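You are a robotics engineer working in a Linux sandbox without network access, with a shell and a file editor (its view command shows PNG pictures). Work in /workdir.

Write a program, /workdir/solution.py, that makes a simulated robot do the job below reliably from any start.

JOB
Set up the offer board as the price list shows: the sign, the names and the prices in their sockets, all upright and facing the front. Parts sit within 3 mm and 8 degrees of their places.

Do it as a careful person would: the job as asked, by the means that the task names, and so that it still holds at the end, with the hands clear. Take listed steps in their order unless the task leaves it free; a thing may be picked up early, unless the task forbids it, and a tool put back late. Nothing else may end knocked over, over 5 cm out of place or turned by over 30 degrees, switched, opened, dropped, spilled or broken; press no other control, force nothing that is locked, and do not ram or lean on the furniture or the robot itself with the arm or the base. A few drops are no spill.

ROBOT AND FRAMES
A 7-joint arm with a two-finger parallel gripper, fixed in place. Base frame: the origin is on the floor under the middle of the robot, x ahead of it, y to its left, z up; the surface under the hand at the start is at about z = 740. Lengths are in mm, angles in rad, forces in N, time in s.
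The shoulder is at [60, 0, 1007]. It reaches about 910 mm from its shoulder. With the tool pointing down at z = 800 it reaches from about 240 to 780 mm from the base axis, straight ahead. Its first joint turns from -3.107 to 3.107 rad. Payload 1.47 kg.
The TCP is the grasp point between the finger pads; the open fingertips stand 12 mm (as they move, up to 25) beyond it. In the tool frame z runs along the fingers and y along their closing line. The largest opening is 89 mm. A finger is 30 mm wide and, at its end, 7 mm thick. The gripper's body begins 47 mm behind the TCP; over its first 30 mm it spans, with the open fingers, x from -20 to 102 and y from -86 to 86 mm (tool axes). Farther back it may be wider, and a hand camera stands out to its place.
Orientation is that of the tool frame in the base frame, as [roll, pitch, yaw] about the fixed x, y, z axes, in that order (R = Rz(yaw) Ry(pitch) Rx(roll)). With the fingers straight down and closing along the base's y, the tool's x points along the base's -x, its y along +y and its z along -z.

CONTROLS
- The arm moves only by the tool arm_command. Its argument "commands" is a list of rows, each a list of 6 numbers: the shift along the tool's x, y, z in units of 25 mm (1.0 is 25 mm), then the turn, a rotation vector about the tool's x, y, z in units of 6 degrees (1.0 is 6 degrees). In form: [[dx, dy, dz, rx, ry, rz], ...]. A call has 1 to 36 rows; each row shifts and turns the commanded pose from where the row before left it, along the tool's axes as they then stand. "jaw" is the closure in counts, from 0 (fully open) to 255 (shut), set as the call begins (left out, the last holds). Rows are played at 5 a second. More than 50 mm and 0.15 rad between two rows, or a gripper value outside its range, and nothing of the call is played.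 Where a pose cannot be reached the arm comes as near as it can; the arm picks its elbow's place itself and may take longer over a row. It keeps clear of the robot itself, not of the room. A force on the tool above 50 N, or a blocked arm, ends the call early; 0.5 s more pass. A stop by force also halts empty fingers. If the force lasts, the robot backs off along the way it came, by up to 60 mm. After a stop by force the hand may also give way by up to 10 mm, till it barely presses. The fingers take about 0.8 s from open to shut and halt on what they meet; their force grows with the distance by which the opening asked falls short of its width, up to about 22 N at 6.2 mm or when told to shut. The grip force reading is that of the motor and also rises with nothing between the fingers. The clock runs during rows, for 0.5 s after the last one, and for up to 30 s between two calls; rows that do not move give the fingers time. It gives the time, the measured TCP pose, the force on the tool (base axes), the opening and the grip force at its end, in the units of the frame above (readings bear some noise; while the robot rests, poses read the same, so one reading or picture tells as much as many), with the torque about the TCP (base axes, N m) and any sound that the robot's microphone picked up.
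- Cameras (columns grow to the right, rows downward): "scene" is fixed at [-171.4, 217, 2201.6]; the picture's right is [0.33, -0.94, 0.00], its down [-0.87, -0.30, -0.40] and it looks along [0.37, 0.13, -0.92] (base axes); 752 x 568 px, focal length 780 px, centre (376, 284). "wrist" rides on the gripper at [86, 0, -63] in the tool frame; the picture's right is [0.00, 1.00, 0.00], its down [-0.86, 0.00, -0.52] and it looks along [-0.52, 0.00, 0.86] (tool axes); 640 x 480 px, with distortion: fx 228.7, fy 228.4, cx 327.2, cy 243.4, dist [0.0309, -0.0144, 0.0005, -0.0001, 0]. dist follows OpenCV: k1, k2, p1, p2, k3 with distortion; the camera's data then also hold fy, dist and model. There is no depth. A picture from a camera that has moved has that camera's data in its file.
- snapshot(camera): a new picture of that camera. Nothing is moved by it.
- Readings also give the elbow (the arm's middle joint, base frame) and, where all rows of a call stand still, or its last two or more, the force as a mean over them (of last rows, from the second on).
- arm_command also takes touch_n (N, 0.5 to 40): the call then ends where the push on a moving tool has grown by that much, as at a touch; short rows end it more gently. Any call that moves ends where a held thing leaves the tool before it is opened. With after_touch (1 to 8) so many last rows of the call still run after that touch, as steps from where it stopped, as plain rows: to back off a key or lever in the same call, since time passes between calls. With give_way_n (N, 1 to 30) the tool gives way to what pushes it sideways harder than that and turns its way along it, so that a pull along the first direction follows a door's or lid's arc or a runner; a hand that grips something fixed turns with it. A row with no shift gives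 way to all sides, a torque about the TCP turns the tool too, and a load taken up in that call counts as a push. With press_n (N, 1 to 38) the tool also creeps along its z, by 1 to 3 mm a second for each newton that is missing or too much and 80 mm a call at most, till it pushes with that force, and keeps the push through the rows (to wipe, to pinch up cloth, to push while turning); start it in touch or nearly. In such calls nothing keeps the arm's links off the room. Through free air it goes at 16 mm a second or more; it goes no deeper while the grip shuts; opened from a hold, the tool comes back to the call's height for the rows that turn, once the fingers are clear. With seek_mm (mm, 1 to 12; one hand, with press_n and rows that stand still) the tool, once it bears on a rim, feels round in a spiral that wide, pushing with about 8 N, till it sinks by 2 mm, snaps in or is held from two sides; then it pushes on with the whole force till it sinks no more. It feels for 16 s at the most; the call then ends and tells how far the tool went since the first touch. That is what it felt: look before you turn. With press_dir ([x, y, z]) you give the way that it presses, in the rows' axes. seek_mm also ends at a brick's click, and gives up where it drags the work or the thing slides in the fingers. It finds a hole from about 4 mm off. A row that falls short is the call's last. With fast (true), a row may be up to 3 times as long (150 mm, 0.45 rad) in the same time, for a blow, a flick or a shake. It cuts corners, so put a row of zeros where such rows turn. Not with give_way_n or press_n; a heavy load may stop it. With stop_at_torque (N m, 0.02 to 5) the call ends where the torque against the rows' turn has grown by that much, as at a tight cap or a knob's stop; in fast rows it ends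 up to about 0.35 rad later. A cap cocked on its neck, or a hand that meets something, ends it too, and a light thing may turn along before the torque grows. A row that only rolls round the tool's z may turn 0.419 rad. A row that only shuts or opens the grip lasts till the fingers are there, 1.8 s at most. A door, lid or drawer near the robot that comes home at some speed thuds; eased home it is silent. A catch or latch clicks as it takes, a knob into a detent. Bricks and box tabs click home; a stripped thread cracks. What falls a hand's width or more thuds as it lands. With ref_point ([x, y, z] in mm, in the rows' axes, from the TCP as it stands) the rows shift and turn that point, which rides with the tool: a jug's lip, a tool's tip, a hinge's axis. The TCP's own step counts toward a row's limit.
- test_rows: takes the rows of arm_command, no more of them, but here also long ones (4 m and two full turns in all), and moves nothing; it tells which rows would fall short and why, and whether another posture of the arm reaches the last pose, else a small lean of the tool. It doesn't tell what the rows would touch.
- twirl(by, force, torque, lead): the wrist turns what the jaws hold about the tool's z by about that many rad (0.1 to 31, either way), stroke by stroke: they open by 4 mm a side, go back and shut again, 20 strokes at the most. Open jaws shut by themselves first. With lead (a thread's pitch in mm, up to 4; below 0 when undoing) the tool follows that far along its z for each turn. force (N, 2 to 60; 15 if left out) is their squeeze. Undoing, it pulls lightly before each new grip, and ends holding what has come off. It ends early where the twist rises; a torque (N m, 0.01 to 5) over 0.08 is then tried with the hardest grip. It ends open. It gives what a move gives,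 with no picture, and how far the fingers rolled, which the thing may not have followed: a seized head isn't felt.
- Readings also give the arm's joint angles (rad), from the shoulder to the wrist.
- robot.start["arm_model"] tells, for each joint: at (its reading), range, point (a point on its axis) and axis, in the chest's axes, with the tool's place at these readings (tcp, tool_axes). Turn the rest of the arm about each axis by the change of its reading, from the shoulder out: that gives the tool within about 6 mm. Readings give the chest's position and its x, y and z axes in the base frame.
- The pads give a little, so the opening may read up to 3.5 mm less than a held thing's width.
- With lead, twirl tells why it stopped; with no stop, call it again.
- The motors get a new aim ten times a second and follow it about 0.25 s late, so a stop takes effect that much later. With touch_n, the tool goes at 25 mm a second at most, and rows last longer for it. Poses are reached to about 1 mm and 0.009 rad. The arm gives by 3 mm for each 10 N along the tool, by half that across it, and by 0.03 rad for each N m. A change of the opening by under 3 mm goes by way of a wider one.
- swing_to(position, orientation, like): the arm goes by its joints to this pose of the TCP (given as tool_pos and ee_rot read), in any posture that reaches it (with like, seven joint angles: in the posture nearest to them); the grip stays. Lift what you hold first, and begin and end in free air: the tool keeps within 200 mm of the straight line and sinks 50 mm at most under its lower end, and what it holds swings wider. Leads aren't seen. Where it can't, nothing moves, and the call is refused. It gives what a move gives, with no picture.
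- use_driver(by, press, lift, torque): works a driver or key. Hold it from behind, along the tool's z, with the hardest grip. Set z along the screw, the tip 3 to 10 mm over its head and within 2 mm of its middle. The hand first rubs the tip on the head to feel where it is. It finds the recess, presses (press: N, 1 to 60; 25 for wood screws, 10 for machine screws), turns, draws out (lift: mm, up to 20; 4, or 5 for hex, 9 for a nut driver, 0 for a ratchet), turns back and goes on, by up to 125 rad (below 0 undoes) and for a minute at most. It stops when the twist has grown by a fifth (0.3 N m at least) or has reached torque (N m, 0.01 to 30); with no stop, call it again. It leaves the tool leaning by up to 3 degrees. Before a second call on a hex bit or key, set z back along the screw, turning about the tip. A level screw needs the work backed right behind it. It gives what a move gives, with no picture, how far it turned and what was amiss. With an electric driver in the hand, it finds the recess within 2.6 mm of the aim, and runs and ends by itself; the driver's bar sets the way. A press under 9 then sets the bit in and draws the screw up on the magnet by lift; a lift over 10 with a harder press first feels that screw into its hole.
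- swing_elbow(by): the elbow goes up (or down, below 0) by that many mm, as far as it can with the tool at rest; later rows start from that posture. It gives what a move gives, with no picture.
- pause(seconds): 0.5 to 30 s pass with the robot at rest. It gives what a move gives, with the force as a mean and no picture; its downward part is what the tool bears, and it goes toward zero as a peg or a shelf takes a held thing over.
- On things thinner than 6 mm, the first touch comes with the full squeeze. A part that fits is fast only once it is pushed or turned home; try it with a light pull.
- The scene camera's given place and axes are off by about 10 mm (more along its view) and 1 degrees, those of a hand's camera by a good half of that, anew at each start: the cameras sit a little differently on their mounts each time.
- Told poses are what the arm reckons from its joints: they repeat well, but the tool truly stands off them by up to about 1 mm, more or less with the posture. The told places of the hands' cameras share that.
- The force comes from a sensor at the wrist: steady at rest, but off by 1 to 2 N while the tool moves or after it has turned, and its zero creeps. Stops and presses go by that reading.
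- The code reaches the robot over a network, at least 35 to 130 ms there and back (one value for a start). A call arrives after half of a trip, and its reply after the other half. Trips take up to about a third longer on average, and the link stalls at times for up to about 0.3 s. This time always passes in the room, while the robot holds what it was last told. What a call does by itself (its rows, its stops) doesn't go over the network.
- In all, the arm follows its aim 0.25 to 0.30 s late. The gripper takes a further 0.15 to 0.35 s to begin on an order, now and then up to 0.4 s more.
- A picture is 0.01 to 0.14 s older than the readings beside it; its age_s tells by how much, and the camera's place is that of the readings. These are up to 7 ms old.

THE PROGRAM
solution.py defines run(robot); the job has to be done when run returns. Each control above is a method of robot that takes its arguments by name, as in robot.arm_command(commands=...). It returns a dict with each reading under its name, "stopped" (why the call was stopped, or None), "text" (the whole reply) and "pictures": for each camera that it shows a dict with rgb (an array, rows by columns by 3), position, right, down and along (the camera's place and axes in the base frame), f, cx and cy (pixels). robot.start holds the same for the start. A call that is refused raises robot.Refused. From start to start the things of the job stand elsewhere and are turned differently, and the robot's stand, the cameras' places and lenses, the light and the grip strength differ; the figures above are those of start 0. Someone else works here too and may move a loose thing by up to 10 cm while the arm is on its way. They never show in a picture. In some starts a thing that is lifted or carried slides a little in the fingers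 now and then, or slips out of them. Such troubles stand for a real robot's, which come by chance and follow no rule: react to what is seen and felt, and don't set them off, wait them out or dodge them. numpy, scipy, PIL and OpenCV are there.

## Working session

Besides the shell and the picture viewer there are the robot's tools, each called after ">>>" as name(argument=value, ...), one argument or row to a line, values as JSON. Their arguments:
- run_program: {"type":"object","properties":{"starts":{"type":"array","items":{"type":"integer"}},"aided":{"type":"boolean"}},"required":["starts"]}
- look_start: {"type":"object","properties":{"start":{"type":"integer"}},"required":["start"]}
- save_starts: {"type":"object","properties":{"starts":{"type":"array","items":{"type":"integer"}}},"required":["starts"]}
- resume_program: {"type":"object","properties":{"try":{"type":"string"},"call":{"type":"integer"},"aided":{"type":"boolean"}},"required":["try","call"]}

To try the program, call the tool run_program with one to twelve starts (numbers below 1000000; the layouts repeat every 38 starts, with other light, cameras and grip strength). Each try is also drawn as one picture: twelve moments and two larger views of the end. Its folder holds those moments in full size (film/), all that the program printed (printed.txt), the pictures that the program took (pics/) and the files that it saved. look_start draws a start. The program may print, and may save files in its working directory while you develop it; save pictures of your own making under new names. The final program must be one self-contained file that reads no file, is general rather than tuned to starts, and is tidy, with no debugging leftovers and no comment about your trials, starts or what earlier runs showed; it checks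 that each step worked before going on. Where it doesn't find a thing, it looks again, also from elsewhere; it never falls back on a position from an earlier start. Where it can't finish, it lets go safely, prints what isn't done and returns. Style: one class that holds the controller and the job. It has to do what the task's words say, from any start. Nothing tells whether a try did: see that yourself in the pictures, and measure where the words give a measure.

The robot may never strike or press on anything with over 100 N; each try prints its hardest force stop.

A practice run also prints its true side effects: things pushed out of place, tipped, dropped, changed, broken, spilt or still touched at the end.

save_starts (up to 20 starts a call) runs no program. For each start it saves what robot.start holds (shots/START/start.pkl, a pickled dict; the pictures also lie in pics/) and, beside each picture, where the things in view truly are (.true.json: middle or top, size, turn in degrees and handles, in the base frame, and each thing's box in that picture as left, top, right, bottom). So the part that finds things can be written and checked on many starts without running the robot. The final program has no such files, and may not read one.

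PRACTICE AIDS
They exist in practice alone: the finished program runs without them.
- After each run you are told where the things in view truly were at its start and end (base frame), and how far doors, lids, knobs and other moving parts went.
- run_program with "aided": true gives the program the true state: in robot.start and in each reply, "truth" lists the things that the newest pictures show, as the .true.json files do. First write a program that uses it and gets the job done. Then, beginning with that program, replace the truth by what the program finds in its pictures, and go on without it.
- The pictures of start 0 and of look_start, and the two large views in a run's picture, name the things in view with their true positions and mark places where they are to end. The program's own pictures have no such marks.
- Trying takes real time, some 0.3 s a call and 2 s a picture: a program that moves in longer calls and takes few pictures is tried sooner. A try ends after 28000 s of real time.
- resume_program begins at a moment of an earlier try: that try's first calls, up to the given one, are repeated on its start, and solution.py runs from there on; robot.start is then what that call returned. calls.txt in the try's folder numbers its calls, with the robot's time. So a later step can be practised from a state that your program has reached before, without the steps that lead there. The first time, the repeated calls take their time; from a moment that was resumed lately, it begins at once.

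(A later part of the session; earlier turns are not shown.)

View /workdir/runs/019_start57/film.png

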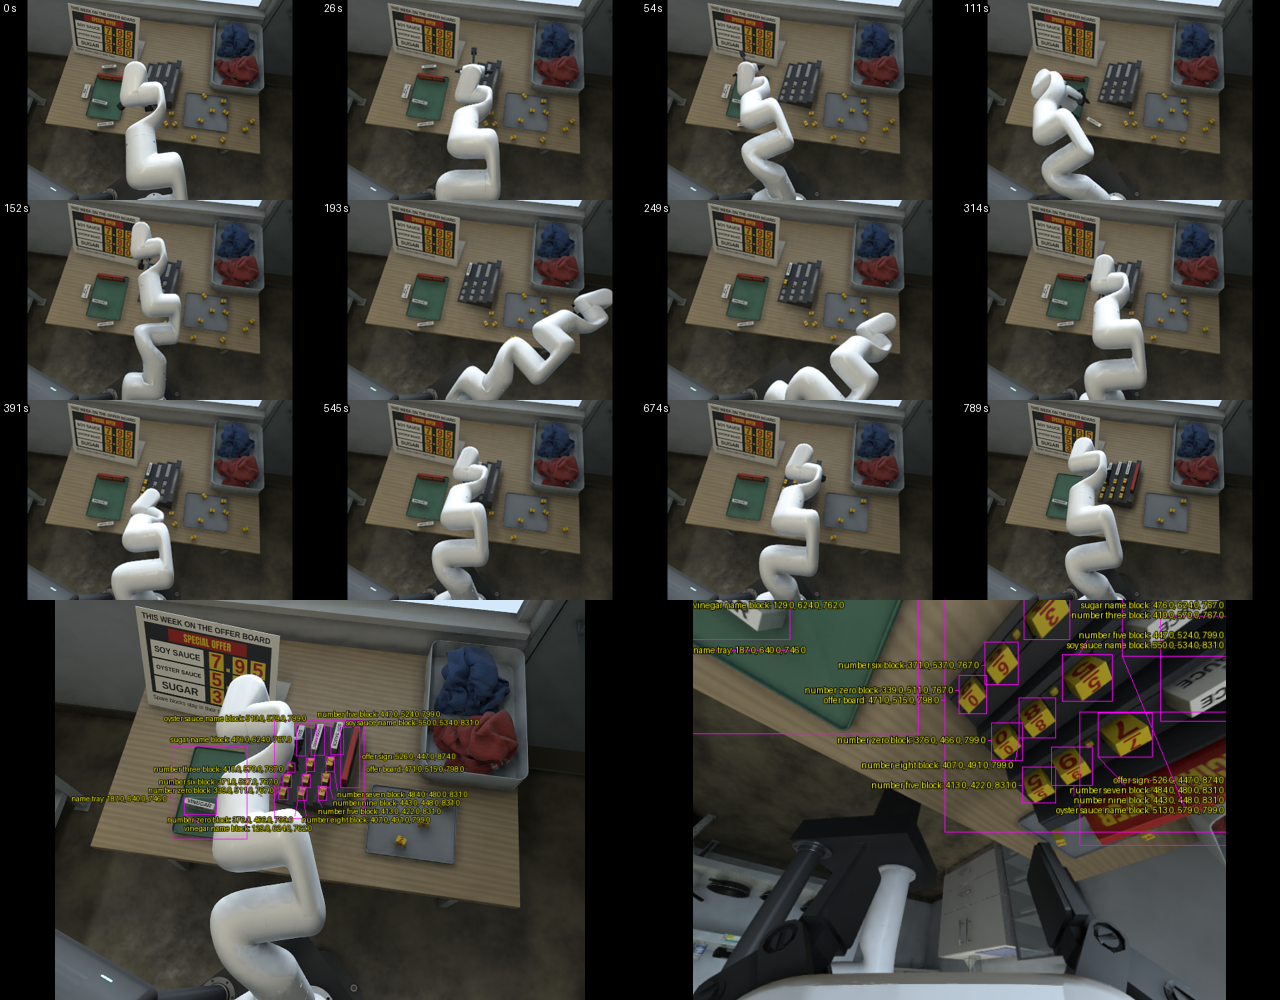

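```bash
cd /workdir && cat dev.py build.py exp3.py; cat src/10_geo.py src/20_img.py src/22_board.py src/26_furn.py; cut -c1-150 src/02_glyphs.py
```

```text
# ---- practice only
import copy, pickle, time, traceback
np.set_printoptions(precision=1, suppress=True, linewidth=200)
def _show(frame):
    a = frame[:3, :3]
    return "[%.0f %.0f %.0f|yaw %.0f up %.2f %.2f %.2f]" % (*frame[:3, 3], heading(a[:, 0]) if abs(a[2, 0]) < .97 else heading(a[:, 1]) - 90, *a[2])
class _Spy:
    def __init__(s, robot): s.r = robot; s.start = robot.start; s.Refused = robot.Refused; s.calls = []; s.out = open('log.txt', 'w', buffering=1); s.time = 0; s.pic = 0
    def __getattr__(s, name):
        def call(**k):
            r = getattr(s.r, name)(**k)
            keep = {a: b for a, b in r.items() if a != 'pictures' or name == 'snapshot'}
            if name == 'snapshot':
                s.pic += 1
                keep['pictures'] = {c: {**p, 'rgb': cv2.imencode('.png', p['rgb'])[1]} for c, p in r['pictures'].items()}
                print('-- picture', s.pic, 'call', len(s.calls) + 1, 't', s.time, file=s.out)
            s.calls.append((name, k, keep)); s.time = r.get('time', s.time)
            if r.get('stopped') and 'touch_n' not in k and 'seek_mm' not in k: print('STOPPED', name, r['stopped'], file=s.out)
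            if 'would fall short' in r: print('SHORT', r['would fall short'], file=s.out)
            extra = [l for l in r.get('text', '').split('\n') if 'sound' in l or 'heard' in l]
            if extra: print('SOUND', extra, file=s.out)
            return r
        return call
def run(robot):
    spy = _Spy(robot)
    OfferBoardJob.log = lambda self, *a: print(*a, file=spy.out)
    OfferBoardJob.show = staticmethod(_show)
    states = [None]
    def keep(self):
        states.append(copy.deepcopy({k: v for k, v in vars(self).items() if k not in ('robot', 'views', 'reading')}))
    OfferBoardJob.keep_state = keep
    t = time.process_time()
    try:
        job = OfferBoardJob(spy)
        if 'RESUME' in globals():
            def miss(entry):
                r = entry[2]
                return abs(r['time'] - robot.start['time']) / 10 + np.abs(np.subtract(r['tool_pos'], robot.start['tool_pos'])).sum()
            name, picture, _ = min(RESUME, key=miss)
            folder = '/workdir/runs/%s/' % name
            spy.start = pickle.load(open(folder + 'calls.pkl', 'rb'))[0]
            vars(job).update(pickle.load(open(folder + 'states.pkl', 'rb'))[picture])
        globals().get('experiment', OfferBoardJob.run)(job)
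    except Exception:
        print(traceback.format_exc()[-700:]); print(traceback.format_exc(), file=spy.out)
    print('cpu %.0f s, robot %.0f s, %d pictures' % (time.process_time() - t, spy.time, spy.pic))
    pickle.dump(({a: b for a, b in spy.start.items() if a != 'pictures'}, spy.calls), open('calls.pkl', 'wb'))
    pickle.dump(states, open('states.pkl', 'wb'))
import glob,sys,re
src=''.join(open(f).read() for f in sorted(glob.glob('/workdir/src/*.py')))
if len(sys.argv)>1 and sys.argv[1]=='final': src=''.join(l for l in src.splitlines(True) if not l.rstrip().endswith('# DEV'))
else: src+=open('/workdir/dev.py').read()
if len(sys.argv)>2:
    src+='\n'+open(sys.argv[2]).read()
    import pickle
    R=[]
    for a in sys.argv[3:]:
        run,pic=a.split(':'); calls=pickle.load(open(f'/workdir/runs/{run}/calls.pkl','rb'))[1]
        i=[i for i,c in enumerate(calls) if c[0]=='snapshot'][int(pic)-1]
        while 'tool_pos' not in calls[i][2]: i-=1
        R.append((run,int(pic),{k:calls[i][2][k] for k in ('time','tool_pos')})); print('resume',run,'at call',i+1)
    if R: src+='\nRESUME=%r\n'%R
open('/workdir/solution.py','w').write(src)
compile(src,'solution.py','exec')
def experiment(J):
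    """drops each part once on its way"""
    rng = np.random.default_rng(int(J.reading['tool_pos'][0] * 10)); done = set(); insert = OfferBoardJob.insert
    def dropping(self, socket):
        if socket not in done and rng.random() < DROP:
            done.add(socket)
            self.travel(self.holding(self.socket_pose(socket), 70), descend=False)
            off = np.r_[rng.normal(0, rng.choice([1.5, 6, 25]), 2), 0]
            if np.linalg.norm(off) < 8: off[2] = -rng.uniform(0, self.height_over(self.socket_pose(socket)) - 30)
            self.move(shifted(self.tool, off), shifted(self.tool, off))
            self.log('TEST DROP', off)
            self.opening = self.held.width + 5
            self.reading = self.robot.arm_command(commands=[[0.0] * 6] * 4, jaw=int((OPEN - self.opening) / .347))
            self.strays.append((self.held.kind, self.tool[:3, 3])); self.held = None
            raise RuntimeError('test drop')
        insert(self, socket)
    OfferBoardJob.insert = dropping
    J.run()
DROP = 0.7


# ---------------------------------------------------------------- geometry

def turn(axis, degrees):
    return Rotation.from_rotvec(np.multiply.outer(np.radians(degrees), axis)).as_matrix()


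def pose(position=(0, 0, 0), axes=np.eye(3)):
    position = np.asarray(position, float)
    result = np.zeros(np.broadcast_shapes(position.shape[:-1], axes.shape[:-2]) + (4, 4))
    result[..., :3, :3], result[..., :3, 3], result[..., 3, 3] = axes, position, 1
    return result


def level_pose(x, y, z, yaw):
    return pose((x, y, z), turn(Z, yaw))


def tool_axes(yaw, tilt):
    """Fingers down and the camera's side towards yaw; tilt raises that side."""
    return turn(Z, yaw) @ np.diag([1.0, -1, -1]) @ turn(Y, tilt)


def apply(frame, points):
    return np.asarray(points, float) @ frame[:3, :3].T + frame[:3, 3]


def shifted(frame, shift):
    return pose(frame[..., :3, 3] + shift, frame[..., :3, :3])


def nudged(frame, step):
    """The frame after a shift and a turn (a rotation vector), both in its own axes."""
    return frame @ pose(step[:3], Rotation.from_rotvec(step[3:6]).as_matrix())


def step_between(start, end):
    relative = np.linalg.inv(start) @ end
    return np.r_[relative[:3, 3], Rotation.from_matrix(relative[:3, :3]).as_rotvec()]


def apart(first, second):
    """Distance in mm and angle in degrees between two poses."""
    step = step_between(first, second)
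    return np.linalg.norm(step[:3]), np.degrees(np.linalg.norm(step[3:]))


def differences(frames, frame):
    """How unlike a pose each of several is: a degree counts about as much as a millimetre."""
    return np.linalg.norm((frames - frame)[:, :3, 3], axis=1) + 40 * np.linalg.norm((frames - frame)[:, :3, :3], axis=(1, 2))


def heading(vector):
    return np.degrees(np.arctan2(vector[..., 1], vector[..., 0]))


def wrapped(degrees):
    return (degrees + 180) % 360 - 180


def polar(radius, azimuth, z):
    return radius * turn(Z, azimuth) @ X + (*SHOULDER[:2], z)


def levelled(frame):
    """The frame turned the least way that stands one of its axes upright."""
    axis = abs(frame[2, :3]).argmax()
    up = frame[:3, axis] * np.sign(frame[2, axis])
    return pose(frame[:3, 3], turn(unit(np.cross(up, Z)), np.degrees(np.arccos(min(up[2], 1)))) @ frame[:3, :3])


def unit(vectors):
    return vectors / (np.linalg.norm(vectors, axis=-1, keepdims=True) + 1e-9)


def ramp(values, low, high):
    return np.clip((values - low) / (high - low), 0, 1)


def grid(*axes):
    return np.stack(np.meshgrid(*axes, indexing="ij"), -1).reshape(-1, len(axes)).astype(float)


def box(frame, low, high):
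    """A box as (pose of its middle, half sizes), from two corners in the given frame."""
    low, high = np.array(low, float), np.array(high, float)
    return frame @ pose((low + high) / 2), abs(high - low) / 2


def box_distance(points, frame, half):
    outside = abs((points - frame[:3, 3]) @ frame[:3, :3]) - half
    return np.linalg.norm(np.maximum(outside, 0), axis=-1) + np.minimum(outside.max(-1), 0)


def box_gaps(frames, halves, others, other_halves):
    """The gap between each box and each of the others, as seen along their faces' normals; below 0 they overlap."""
    axes = np.swapaxes(frames[..., None, :3, :3], -1, -2) @ others[:, :3, :3]
    way = others[:, :3, 3] - frames[..., None, :3, 3]
    own = abs(way[..., None, :] @ frames[..., None, :3, :3])[..., 0, :] - (abs(axes) @ other_halves[..., None])[..., 0]
    theirs = abs(way[..., None, :] @ others[:, :3, :3])[..., 0, :] - (halves[:, None, None] @ abs(axes))[..., 0, :]
    return np.maximum((own - halves[:, None]).max(-1), (theirs - other_halves).max(-1))


def clearance(tools, carried, obstacles):
    """For each pose of the tool, the least gap between the boxes that it carries and the obstacles."""
    middle = tools[:, :3, 3].mean(0)
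    reach = np.linalg.norm(tools[:, :3, 3] - middle, axis=1).max() + 230
    near = [(frame, half) for frame, half in obstacles if box_distance(middle, frame, half) < reach]
    if not near:
        return np.full(len(tools), 50.0)
    frames, halves = map(np.array, zip(*carried))
    return box_gaps(tools[:, None] @ frames, halves, *map(np.array, zip(*near))).min((1, 2))


def screened(points, eye, boxes, margin=0.0):
    """Which points the boxes hide from the eye."""
    hidden = np.zeros(len(points), bool)
    for frame, half in boxes:
        start = (points - frame[:3, 3]) @ frame[:3, :3]
        way = (eye - points) @ frame[:3, :3] + 1e-9
        first, second = (-half - margin - start) / way, (half + margin - start) / way
        enter, leave = np.minimum(first, second).max(1), np.maximum(first, second).min(1)
        hidden |= (enter < leave) & (leave > 0) & (enter < 1)
    return hidden


def board_boxes(board):
    return [box(board, (-BOARD_HALF_WIDTH, front, 0), (BOARD_HALF_WIDTH, back, top)) for front, back, top in STEPS]


def peg_boxes(board):
    return [(board @ pose(peg), np.full(3, 3.5)) for peg in PEGS]


def fingertip(opening):
    """How far the fingertips stand beyond the TCP: the fingers swing on links 55 mm long."""
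    return np.sqrt(55.0 ** 2 - (opening / 2 - 9) ** 2) - 30


def hand_boxes(opening, tool=np.eye(4)):
    """The fingers (first six), then their links, the gripper's body and the camera."""
    tip, inner = fingertip(opening), opening / 2
    finger = (((-15, 0, -13), (15, 7, 0)), ((-15, 0, -38), (15, 13, -13)), ((-15, 0, -52), (15, 19, -38)),
              ((-12, 0, -62), (12, 34, -50)), ((-7, 0, -92), (7, 51 - opening / 9, -60)))
    boxes = [box(tool, (low[0], side * (inner + low[1]), tip + low[2]), (high[0], side * (inner + high[1]), tip + high[2]))
             for low, high in finger for side in (-1, 1)]
    body = (((-26, -51, -90), (28, 51, -47)), ((-38, -49, -150), (38, 49, -90)), ((-40, -55, -185), (40, 40, -150)),
            ((-56, -18, -126), (-26, 18, -80)), ((38, -6, -130), (85, 6, -85)), ((70, -16, -108), (112, 16, -64)))
    return boxes + [box(tool, low, high) for low, high in body]


# ---------------------------------------------------------------- pictures

def make_view(picture, tool, opening):
    """An undistorted picture with its camera and the hand's pose."""
    lens = np.array([[picture["f"], 0, picture["cx"]], [0, picture.get("fy", picture["f"]), picture["cy"]], [0, 0, 1]])
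    size = picture["rgb"].shape[1::-1]
    columns, rows = cv2.initUndistortRectifyMap(lens, np.array(picture["dist"], float), None, lens, size, cv2.CV_32F)
    rgb = cv2.remap(picture["rgb"], columns, rows, cv2.INTER_CUBIC, borderMode=cv2.BORDER_REPLICATE)
    framed = (columns > 2) & (columns < size[0] - 3) & (rows > 2) & (rows < size[1] - 3)
    axes = Rotation.from_matrix(np.array([picture["right"], picture["down"], picture["along"]]).T).as_matrix()
    told = pose(picture["position"], axes)
    return Record(rgb=rgb, lens=lens, framed=framed, valid=framed, told=told, pose=told, tool=tool, opening=opening)


def tints(rgb):
    """Brightness, redness and blueness, as logarithms."""
    logs = np.log(rgb.astype(np.float32) + 4)
    return np.stack([logs[..., 1], logs[..., 0] - logs[..., 1], logs[..., 2] - logs[..., 1]], -1)


def wood_tint(view, known=None):
    """The tint of the table's wood: of the brighter brown pixels, or of those that are like the known tint."""
    pixels = tints(cv2.blur(view.rgb, (3, 3))[::4, ::4]).reshape(-1, 3)
    light, red, blue = pixels.T
    if known is None:
        brown = pixels[(abs(red - 0.08) < 0.16) & (abs(blue + 0.22) < 0.18) & (red - blue > 0.08) & (light > 3.8)]
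        return np.median(brown[brown[:, 0] >= np.median(brown[:, 0])], 0)
    alike = light[(np.hypot(red - known[1], blue - known[2]) < 0.06) & (abs(light - known[0]) < 0.5)]
    return np.r_[np.percentile(alike, 65), known[1:]] if len(alike) > 800 else known


def colours(view, wood):
    """How far each pixel belongs to each of the colours of the job, from 0 to 1."""
    light, red, blue = np.moveaxis(tints(cv2.GaussianBlur(view.rgb, (0, 0), 0.7)) - np.float32(wood), 2, 0)
    lit = ramp(light + np.maximum(red, 0), -1.1, -0.8)
    grey = ramp(blue - red, 0.08, 0.18) * ramp(red, -0.36, -0.28) * ramp(blue, 0.5, 0.4) * ramp(light, -0.65, -0.45)
    maps = Record(light=light, grey=grey, white=grey * ramp(light, 0.15, 0.4),
                  yellow=ramp(-blue, 0.12, 0.4) * ramp(red, 0.5, 0.3) * lit,
                  red=ramp(red, 0.2, 0.45) * lit,
                  green=ramp(-red, 0.26, 0.36) * ramp(blue, 0.3, 0.18) * lit,
                  blue=ramp(blue, 0.4, 0.55),
                  wood=ramp(np.hypot(red, blue), 0.16, 0.09) * ramp(light, -0.65, -0.45))
    maps.glare = ramp(light + red, 0.35, 0.55) * ramp(blue - red, 0.1, 0.02)
    maps.digit = maps.sign = np.minimum(maps.yellow + maps.red + maps.glare, 1)
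    maps.name, maps.bright = 0.4 * grey + 0.6 * maps.white, light + red
    return maps


def project(view, points):
    local = (points - view.pose[:3, 3]) @ view.pose[:3, :3]
    return local[..., :2] / np.maximum(local[..., 2:], 1e-3) * np.diag(view.lens)[:2] + view.lens[:2, 2]


def on_level(view, pixels, z):
    """Where the rays through the pixels meet the height z."""
    rays = np.c_[(np.reshape(pixels, (-1, 2)) - view.lens[:2, 2]) / np.diag(view.lens)[:2], np.ones(np.size(pixels) // 2)]
    rays = rays @ view.pose[:3, :3].T
    return view.pose[:3, 3] + rays * ((z - view.pose[2, 3]) / np.minimum(rays[:, 2], -1e-3))[:, None]


def sample(image, pixels, method=cv2.INTER_LINEAR):
    """The image's values at a list or a table of pixels; 0 outside it."""
    if not pixels.size:
        return np.zeros(pixels.shape[:-1] + image.shape[2:], np.float32)
    table = np.clip(pixels, -1e4, 1e4).astype(np.float32).reshape(len(pixels), -1, 2)
    values = cv2.remap(np.asarray(image, np.float32), table, None, method)
    return values.reshape(pixels.shape[:-1] + image.shape[2:])


def in_sight(view, points):
    return sample(view.valid, project(view, points)) > 0.99


def cover(view, boxes, margin=0.0):
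    """The mask of the pixels that the boxes fill."""
    mask = np.zeros(view.rgb.shape[:2], np.uint8)
    for frame, half in boxes:
        corners = apply(frame, CORNERS * (half + margin))
        depth = (corners - view.pose[:3, 3]) @ view.pose[:3, 2]
        if (depth > 5).all():
            cv2.fillConvexPoly(mask, cv2.convexHull(np.clip(project(view, corners), -2e4, 2e4).round().astype(np.int32)), 1)
< truncated lines 319-356 >
...s away.

    edges holds points, their edge's direction, the way outward and the sign of the change of brightness
    that way (0 for either). Gives for each point the offset in pixels, the contrast, and how the offset
    changes as the point moves.
    """
    pixels = project(view, edges.points)
    along = unit(project(view, edges.points + 0.1 * edges.along) - pixels)
    across = along[:, ::-1] * (-1, 1)
    across *= np.sign(np.sum(across * (project(view, edges.points + 0.1 * edges.outward) - pixels), 1))[:, None]
    offsets = np.arange(-reach - 1, reach + 1.01, 0.25)
    line = pixels[:, None] + offsets[:, None] * across[:, None]
    profile = sum(sample(image, line + side * along[:, None], cv2.INTER_CUBIC) for side in (-1, 0, 1)) / 3
    change = profile[:, 6:] - profile[:, :-6]
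    offsets = offsets[3:-3]
    strength = np.sqrt((change ** 2).mean(2)) * (change.mean(2) * edges.sign[:, None] >= 0)
    peaks = (strength[:, 1:-1] >= strength[:, :-2]) & (strength[:, 1:-1] > strength[:, 2:])
    ranking = strength[:, 1:-1] * peaks * (1 - 0.6 * (offsets[1:-1] / reach) ** 2)
    rows, index = np.arange(len(pixels)), ranking.argmax(1) + 1
    before, peak, after = (strength[rows, index + k] for k in (-1, 0, 1))
    offset = offsets[index] + 0.125 * np.clip((before - after) / (before - 2 * peak + after - 1e-9), -1, 1)
    contrast = peak / (profile[rows, index + 3].mean(1) + 0.03) * (ranking.max(1) > 0)
    slope = np.stack([np.sum((project(view, edges.points + 0.1 * axis) - pixels) * across, 1) for axis in (X, Y, Z)], 1) * 10
    return offset, contrast, slope


def edge_weights(offset, contrast, reach):
    return ramp(contrast, 0.06, 0.25) / (1 + (offset / max(0.5, reach / 2.5)) ** 2)


def edge_support(offset, contrast):
    return ramp(contrast, 0.05, 0.14) * ramp(abs(offset), 1.2, 0.6)


def twist_slopes(slope, points, frame):
    """From slopes by a point's shift to slopes by a step of the frame that carries the points."""
    return np.c_[slope @ frame[:3, :3], np.cross(points - frame[:3, 3], slope) @ frame[:3, :3]]


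def placed_edges(frame, points, along, outward, sign, keep):
    axes = frame[:3, :3].T
    return Record(points=apply(frame, points[keep]), along=along[keep] @ axes, outward=outward[keep] @ axes, sign=sign[keep])


def shade(view, channels=(0, 1, 2)):
    """The picture on a scale on which blurred edges keep their place."""
    return (view.rgb[..., list(channels)].astype(np.float32) / 255) ** 1.5


def fit_pose(start, views, images, edges_of, spread, reaches):
    """Fits a thing's pose to the edges in the views. spread tells how far it may be from start, along and
    about its own axes. Gives the pose, the mean support of its edges and their number."""
    frame, stiffness = start, np.diag((0.5 / np.asarray(spread, float)) ** 2)
    for reach in reaches:
        normal, gradient, supports = stiffness.copy(), stiffness @ step_between(frame, start), []
        for view, image in zip(views, images):
            edges = edges_of(view, frame)
            offset, contrast, slope = match_edges(view, image, edges, reach)
            rows, weights = twist_slopes(slope, edges.points, frame), edge_weights(offset, contrast, reach)
            normal += rows.T @ (rows * weights[:, None])
            gradient += rows.T @ (offset * weights)
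            supports.append(edge_support(offset, contrast))
        frame = nudged(frame, np.linalg.solve(normal, gradient))
    supports = np.concatenate(supports)
    return frame, supports.sum() / max(len(supports), 1), len(supports)


# ---------------------------------------------------------------- how the things look

def board_edge_table():
    """Rows of (point, direction, way outward, role, socket or -1, height of its step)."""
    rows = []
    for index, (kind, x, y, top, depth) in enumerate(SOCKETS):
        half = HALF[kind] + PLAY
        for axis, side in itertools.product((0, 1), (-1, 1)):
            outward, along = side * np.eye(3)[axis], np.eye(3)[1 - axis]
            for place in np.linspace(-1, 1, int(half[1 - axis] / 5) + 2) * (half[1 - axis] - 4):
                for role, z in ((0, top - depth), (1, top - CHAMFER)):
                    rows.append([*((x, y, z) + outward * half[axis] + along * place), *along, *outward, role, index, top])
    for front, back, top in STEPS:
        for side, y in itertools.product((-1, 1), np.arange(front + 6, back - 4, 6)):
            rows.append([side * BOARD_HALF_WIDTH, y, top, *Y, *(side * X), 2, -1, top])
            rows.append([side * BOARD_HALF_WIDTH, y, 0, *Y, *(side * X), 3, -1, 0])
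    for side, (_, _, top), x in [(-1, STEPS[0], x) for x in range(-120, 121, 10)] + [(1, STEPS[3], x) for x in range(-120, 121, 10)]:
        rows.append([x, side * STEPS[3][1], top, *X, *(side * Y), 2, -1, top])
        rows.append([x, side * STEPS[3][1], 0, *X, *(side * Y), 3, -1, 0])
    return np.array(rows)


BOARD_EDGES = board_edge_table()


def board_edges(view, board, hiders):
    """The edges of the pale socket floors, as the socket walls cut them off, and the board's outline."""
    points, along, outward = BOARD_EDGES[:, :3], BOARD_EDGES[:, 3:6], BOARD_EDGES[:, 6:9]
    role, socket, top = BOARD_EDGES[:, 9], BOARD_EDGES[:, 10].astype(int), BOARD_EDGES[:, 11]
    eye = view.pose[:3, 3]
    way = apply(np.linalg.inv(board), eye) - points
    keep = np.where((role == 0) | (role == 2), -1, 1) * np.sum(way * outward, 1) > 2
    middles = np.array([(x, y, rim - depth) for _, x, y, rim, depth in SOCKETS])[socket]
    halves = np.array([HALF[s[0]][:2] + PLAY for s in SOCKETS])[socket]
    other = points + way * ((np.where(role == 0, top, middles[:, 2]) - points[:, 2]) / way[:, 2])[:, None]
    keep &= (role > 1) | (abs(other - middles)[:, :2] < halves).all(1)
    above = apply(board, points + way * ((top + 4 - points[:, 2]) / way[:, 2])[:, None])
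    keep &= (role == 3) | ~screened(above, eye, board_boxes(board), 2)
    world = apply(board, points)
    keep &= in_sight(view, world) & ~screened(world, eye, hiders, 3)
    return placed_edges(board, points, along, outward, np.where(role < 2, -1, 1), keep)


def board_pattern(filled):
    """Points that are pale, dark and just off the board, with the given sockets filled."""
    pale, dark = [], []
    for index, (kind, x, y, top, depth) in enumerate(SOCKETS):
        z = top - depth + 2 * HALF[kind][2] if index in filled else top - 4
        pale += [(x + dx, y, z) for dx in np.linspace(-1, 1, int(HALF[kind][0] / 9) + 1) * (HALF[kind][0] - 9)]
    for front, _, top in STEPS[:3]:
        dark += [(x, front + 20, top) for x in (-125, -22, -8, 30, 46, 84, 124)]
        dark += [(x, front + dy, top) for x in range(-120, 121, 40) for dy in (3, 38)]
    dark += [(x, 87, STEPS[3][2]) for x in (-120, -105, -90, 90, 105, 120)]
    off = [(side * (BOARD_HALF_WIDTH + 8), (front + back) / 2, top) for front, back, top in STEPS for side in (-1, 1)]
    off += [(x, side * 109, STEPS[3 if side > 0 else 0][2]) for x in range(-120, 121, 40) for side in (-1, 1)]
    return [np.array(group, float) for group in (pale, dark, off)]


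def board_score(pale, dark, off):
    """Each holds the share in sight and the sums of brightness and of its square."""
    means = [g[..., 1] / (g[..., 0] + 1e-3) for g in (pale, dark, off)]
    spread = sum(g[..., 2] / (g[..., 0] + 1e-3) - m ** 2 for g, m in zip((pale, dark), means))
    contrast = np.minimum(means[0] - means[1], 0.8) + 0.5 * np.minimum(means[2] - means[1], 0.6)
    return contrast / np.sqrt(abs(spread) + 0.05) * ramp(np.minimum(pale[..., 0], dark[..., 0]), 0.3, 0.9)


def table_layers(views, maps_of, hiders):
    """A function that sums, over the views, whether a point is in sight and the values of some maps there."""
    images = [np.dstack([np.ones(view.valid.shape), *maps_of(view)]).astype(np.float32)
              * (view.valid & ~cover(view, hiders, 4))[..., None] for view in views]
    return lambda points: sum(sample(image, project(view, points)) for view, image in zip(views, images))


def mean_of(group, channel):
    """A map's mean under a group of points, drawn to 0 where few of them are in sight."""
    return group[..., channel] / (group[..., 0] + 0.15)


def find_level(layers, groups, score, middle, reach, yaw_range):
    """A coarse and a fine sweep. Gives the score and the pose."""
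    _, x, y, yaw = sweep(layers, groups, score, middle, reach, 10, range(0, yaw_range, 6))
    best, x, y, yaw = sweep(layers, groups, score, (x, y, middle[2]), 20, 2.5, yaw + np.arange(-8, 8.1, 1))
    return best, level_pose(x, y, middle[2], yaw)


def find_tray(views, colour, middle, hiders):
    half_x, half_y = TRAYS[colour]
    layers = table_layers(views, lambda view: [getattr(view.maps, colour), view.maps.wood], hiders)
    groups = [np.concatenate([outline(half_x + way * gap, half_y + way * gap, 8, 30) for gap in (3, 14)]) for way in (-1, 1)]
    score, frame = find_level(layers, groups, lambda inner, outer: mean_of(inner, 1) - mean_of(outer, 1)
                              + (mean_of(outer, 2) - mean_of(inner, 2)) / 2, middle, 550, 180)
    return Record(pose=frame, half=(half_x, half_y)) if score > 0.55 else None


def find_basket(views, middle, hiders):
    half_x, half_y, height = BASKET
    layers = table_layers(views, lambda view: [np.maximum(view.maps.red, view.maps.blue), view.maps.grey, view.maps.wood], hiders)
    groups = [grid(np.linspace(-100, 100, 5), np.linspace(-160, 160, 7), [height]),
              outline(half_x - 5, half_y - 5, height, 30), outline(half_x + 25, half_y + 25, height, 30)]
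    score, frame = find_level(layers, groups, lambda inner, rim, outer: mean_of(inner, 1) + mean_of(rim, 2) - mean_of(rim, 3)
                              + (mean_of(outer, 3) - mean_of(outer, 2)) / 2, middle, 750, 180)
    if score < 0.7:
        return None
    layers = table_layers(views, lambda view: [np.clip(view.maps.light, -0.5, 0.6) * view.maps.grey + view.maps.grey / 2], hiders)
    groups = [outline(half_x + gap, half_y + gap, height, 15) for gap in (-2, -10, 6)]
    _, x, y, yaw = sweep(layers, groups, lambda rim, inner, outer: 2 * mean_of(rim, 1) - mean_of(inner, 1) - mean_of(outer, 1),
                         frame[:3, 3], 30, 2, heading(frame[:3, 0]) + np.arange(-8, 8.1, 1))
    return level_pose(x, y, middle[2], yaw)


SHEET = pose(3.5 * Z, turn(X, 90 - SHEET_LEAN))


def sheet_edges(view, stand):
    """The edges of the list's pale fields on their dark ground, and the ground's own."""
    rows = []
    for x, y, half_x, half_y, sign in [(x, 132.7, half, 82.1, -1) for x, _, half, _ in FIELDS[:4]] + [(0, 154.2, 190, 108.2, 1)]:
        for point in outline(half_x, half_y, 0, 20):
            outward = np.sign(point) * (abs(point) == (half_x, half_y, 1))
            rows.append([*(point + (x, y, 0)), *np.cross(Z, outward), *outward, sign])
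    rows = np.array(rows)
    keep = in_sight(view, apply(stand @ SHEET, rows[:, :3])) & ((rows[:, 7] == 0) | (rows[:, 1] > 60))
    return placed_edges(stand @ SHEET, rows[:, :3], rows[:, 3:6], rows[:, 6:9], rows[:, 9], keep)


def find_list(views, middle, hiders):
    """The pose of the foot of the price list, or None."""
    layers = table_layers(views, lambda view: [view.maps.digit, view.maps.grey, ramp(view.maps.light, -0.2, -0.5)], hiders)
    rows = [y for _, y, _, _ in FIELDS[::4]]
    groups = [np.r_[grid([x + dx for x, _, _, _ in FIELDS[1:4] for dx in (-10, 10)], rows, [0]), grid(range(-100, 101, 50), [238], [0])],
              np.r_[grid(range(-160, -20, 30), rows, [0]), grid(range(-180, 181, 60), (15, 280), [0])],
              np.r_[grid((-4, 55, 68, 183), rows, [0]), grid((-170, -140, 140, 170), [238], [0])]]
    _, stand = find_level(layers, [apply(SHEET, group) for group in groups], lambda printed, pale, dark: mean_of(printed, 1)
                              + mean_of(pale, 2) + mean_of(dark, 3) - mean_of(dark, 1) - mean_of(pale, 1), middle, 750, 360)
    stand, support, count = fit_pose(stand, views, [shade(view) for view in views], sheet_edges,
                                     (10, 10, 3, 0.01, 0.005, 0.05), (4, 3, 2, 1.5))
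    return stand if support > 0.5 and count > 50 else None


def read_list(views, stand):
    """The label of each field of the list, or None where the views leave it in doubt."""
    labels = []
    for (x, y, half_x, half_y), socket in zip(FIELDS, SOCKETS):
        kind = socket[0]
        votes = sum(read_face(view, stand @ SHEET @ pose((x, y, 0)), half_x, half_y, kind, "list") for view in views)
        second, best = np.sort(votes)[-2:]
        labels.append(LABELS[kind][votes.argmax()] if best > 0.5 and best - second > 0.3 else None)
    return labels

# The lettering as bitmaps: rows, columns and the packed bits.
GLYPHS = {
    "0": (24, 16, "2fz>TANW7~d_H_Wcpms4_#gNm_#gNm_#gNm_#gNmcpi8jd_F#WKl~r~5AXxP"),
    "1": (24, 16, "1Hcc!Kfr&$f579w1Hc2o1Hc2o1Hc2|1Hc2o1Hc2o1Hc2o1HcF1FaH1k|Nnpf"),
    "2": (24, 16, "2jCz0Km33Gd_H&|03QG!06qXd0Db`c0r&&(2jCBY9{@f8egJ*||NQ^||NlS!"),
    "3": (24, 16, "2jCz0Km33Gd_HhK03HB706qYG1NZ~@1N;E|06qX803UE4_#ga!fBrxGANU8r"),
    "4": (24, 18, "02}}hfCu0M_yPU^e}F&W9{2~I1IK~k;COgE9uEhHgW=))|NsC0|Nr^;`~V&R2Y>;<0B`"),
    "5": (24, 16, "Km33EfBb*=cmQ|+cmVhS|KR`l|NQ^{cs>9h03QG!03QG!_#XUzfBb*=AMgjj"),
    "6": (24, 16, "1K<z%AN)W3K0JH~cmQ|+_yGU-|NQ^{{(kr$_#gNmcprEld>%eNKl~s35AXxP"),
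    "7": (24, 16, "fBgUc|Nnpg0Db^I06YME0C)iS0Pq3u1K<PT2fzow2fz=24}cGV4}cE<4*&)L"),
    "8": (24, 16, "2jCz0Km2}vd_H&{cpi8jd_F(?Km0%ZKm2??cpms4_#gNm_#b>efBrxGANU90"),
    "9": (24, 16, "2jCz0Klp$Ad_MRd_#XHl_#gNm_&<DqfB!%K5B~rk03HAyI6i!QfBZlAAMgjj"),
    "SOY SAUCE": (14, 111, "AAo!e4gmZCfM6hg2mJqo{v135{s)1;;r}1~|BwDWa1Z<sgTcrCKlgw<967)o06zzVo(ymg0B{^XfH(kt4+l5^;1"
        "7V{IDP<p0PY+Q@BzRN;lOZw0Dl9FI3M5x{|EPg;P3!Hhd6LQzz6;T{{g_@00$5F;D3M)00I63fxrL<Kk>ll02~2>-VOtR3?6v%!_N;m2"
        "mc@Z2LK=a;N$-f{(tBEAMg$UKl6dZ{15p5<M0oF2ml{|00ZC$z<+="),
    "OYSTER SAUCE": (14, 144, "4}bsxzyJUMH~<fT0000E01O}DgOC6JAM^hJKfrJp7(d7UfAPbg`2IhG|A2qMcsLk;=lpPZ_Z|Q|909|?cmVh"
        "~Jn+W=a5#P*02mwr!N7O`_&6Nk2LRwWeh&Z`909|?egOD59pDFm;5a-7;20m{|A0S${5T!p2mIhTJOTI^AA|n@58?he9pDG};5ZlncsL"
        "vZ{{R8w{x}`r2LNz*7yvvt90A7w0O$WaJm3cac<>kqJUko&!+;?7k32Z=#{fU@7$5jJALoOBf9C@q_<!gAAHWz7@E9Nc0f0Zk01xm#$N"
        "m5S004jh000004*&oFfDQlv"),
    "SUGAR": (14, 68, "AA<n_@Bx5-2mEk2f51Es{&D96j~)Zy@csaBIN)G@4hQfD1DpT{;NW+Fa5=yLW)25GhXb4d4lwZG{BSwL@Z%5s0p|mp9"
        "}oEVfCg|mz;XYM9N=Svjt3k#;Li>`aPaei&JKUU{s;az9N=;I55OOT0K@_"),
    "VINEGAR": (14, 86, "z%vX4Kj3}<a3AA=&Ui8Zhx`NJ|LzAl;KzVGcn^ce+&JgM901^8J`M+P<DZOh2LJ)wI2_{+elfrt00wa2bBsCM$Nq2"
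        "tIK%&raOXQ8@x$=r5BwQ}ocwSH1H=A2@O}<)@xUAhANb+G_&LYN05}|QbAyAx=MNqL`0;_x4i5ty9DniujsrLx00000e}V7-06-u"),
    "SPECIAL OFFER": (16, 87, "00000000000001Z@bTh2U=I&G`SJ1d=j?dEA3pu_^Y`};-1&fiapQ;Q4(=KG^8oJQhY!vT+%xm$0o~({AC4"
        "cqVCT#OyXT%i9zJ}*-<St?&%S;fc=3a~Fb?iKeEb~2!#93l9o#VC`MZOLe*VBaxM9Qd_XiLC{lI^4!-wbY51;${z<l9{kI#r79(H%Y`N"
        "Id9h5#NI00#hJ00$8O0000000000000"),
}
```

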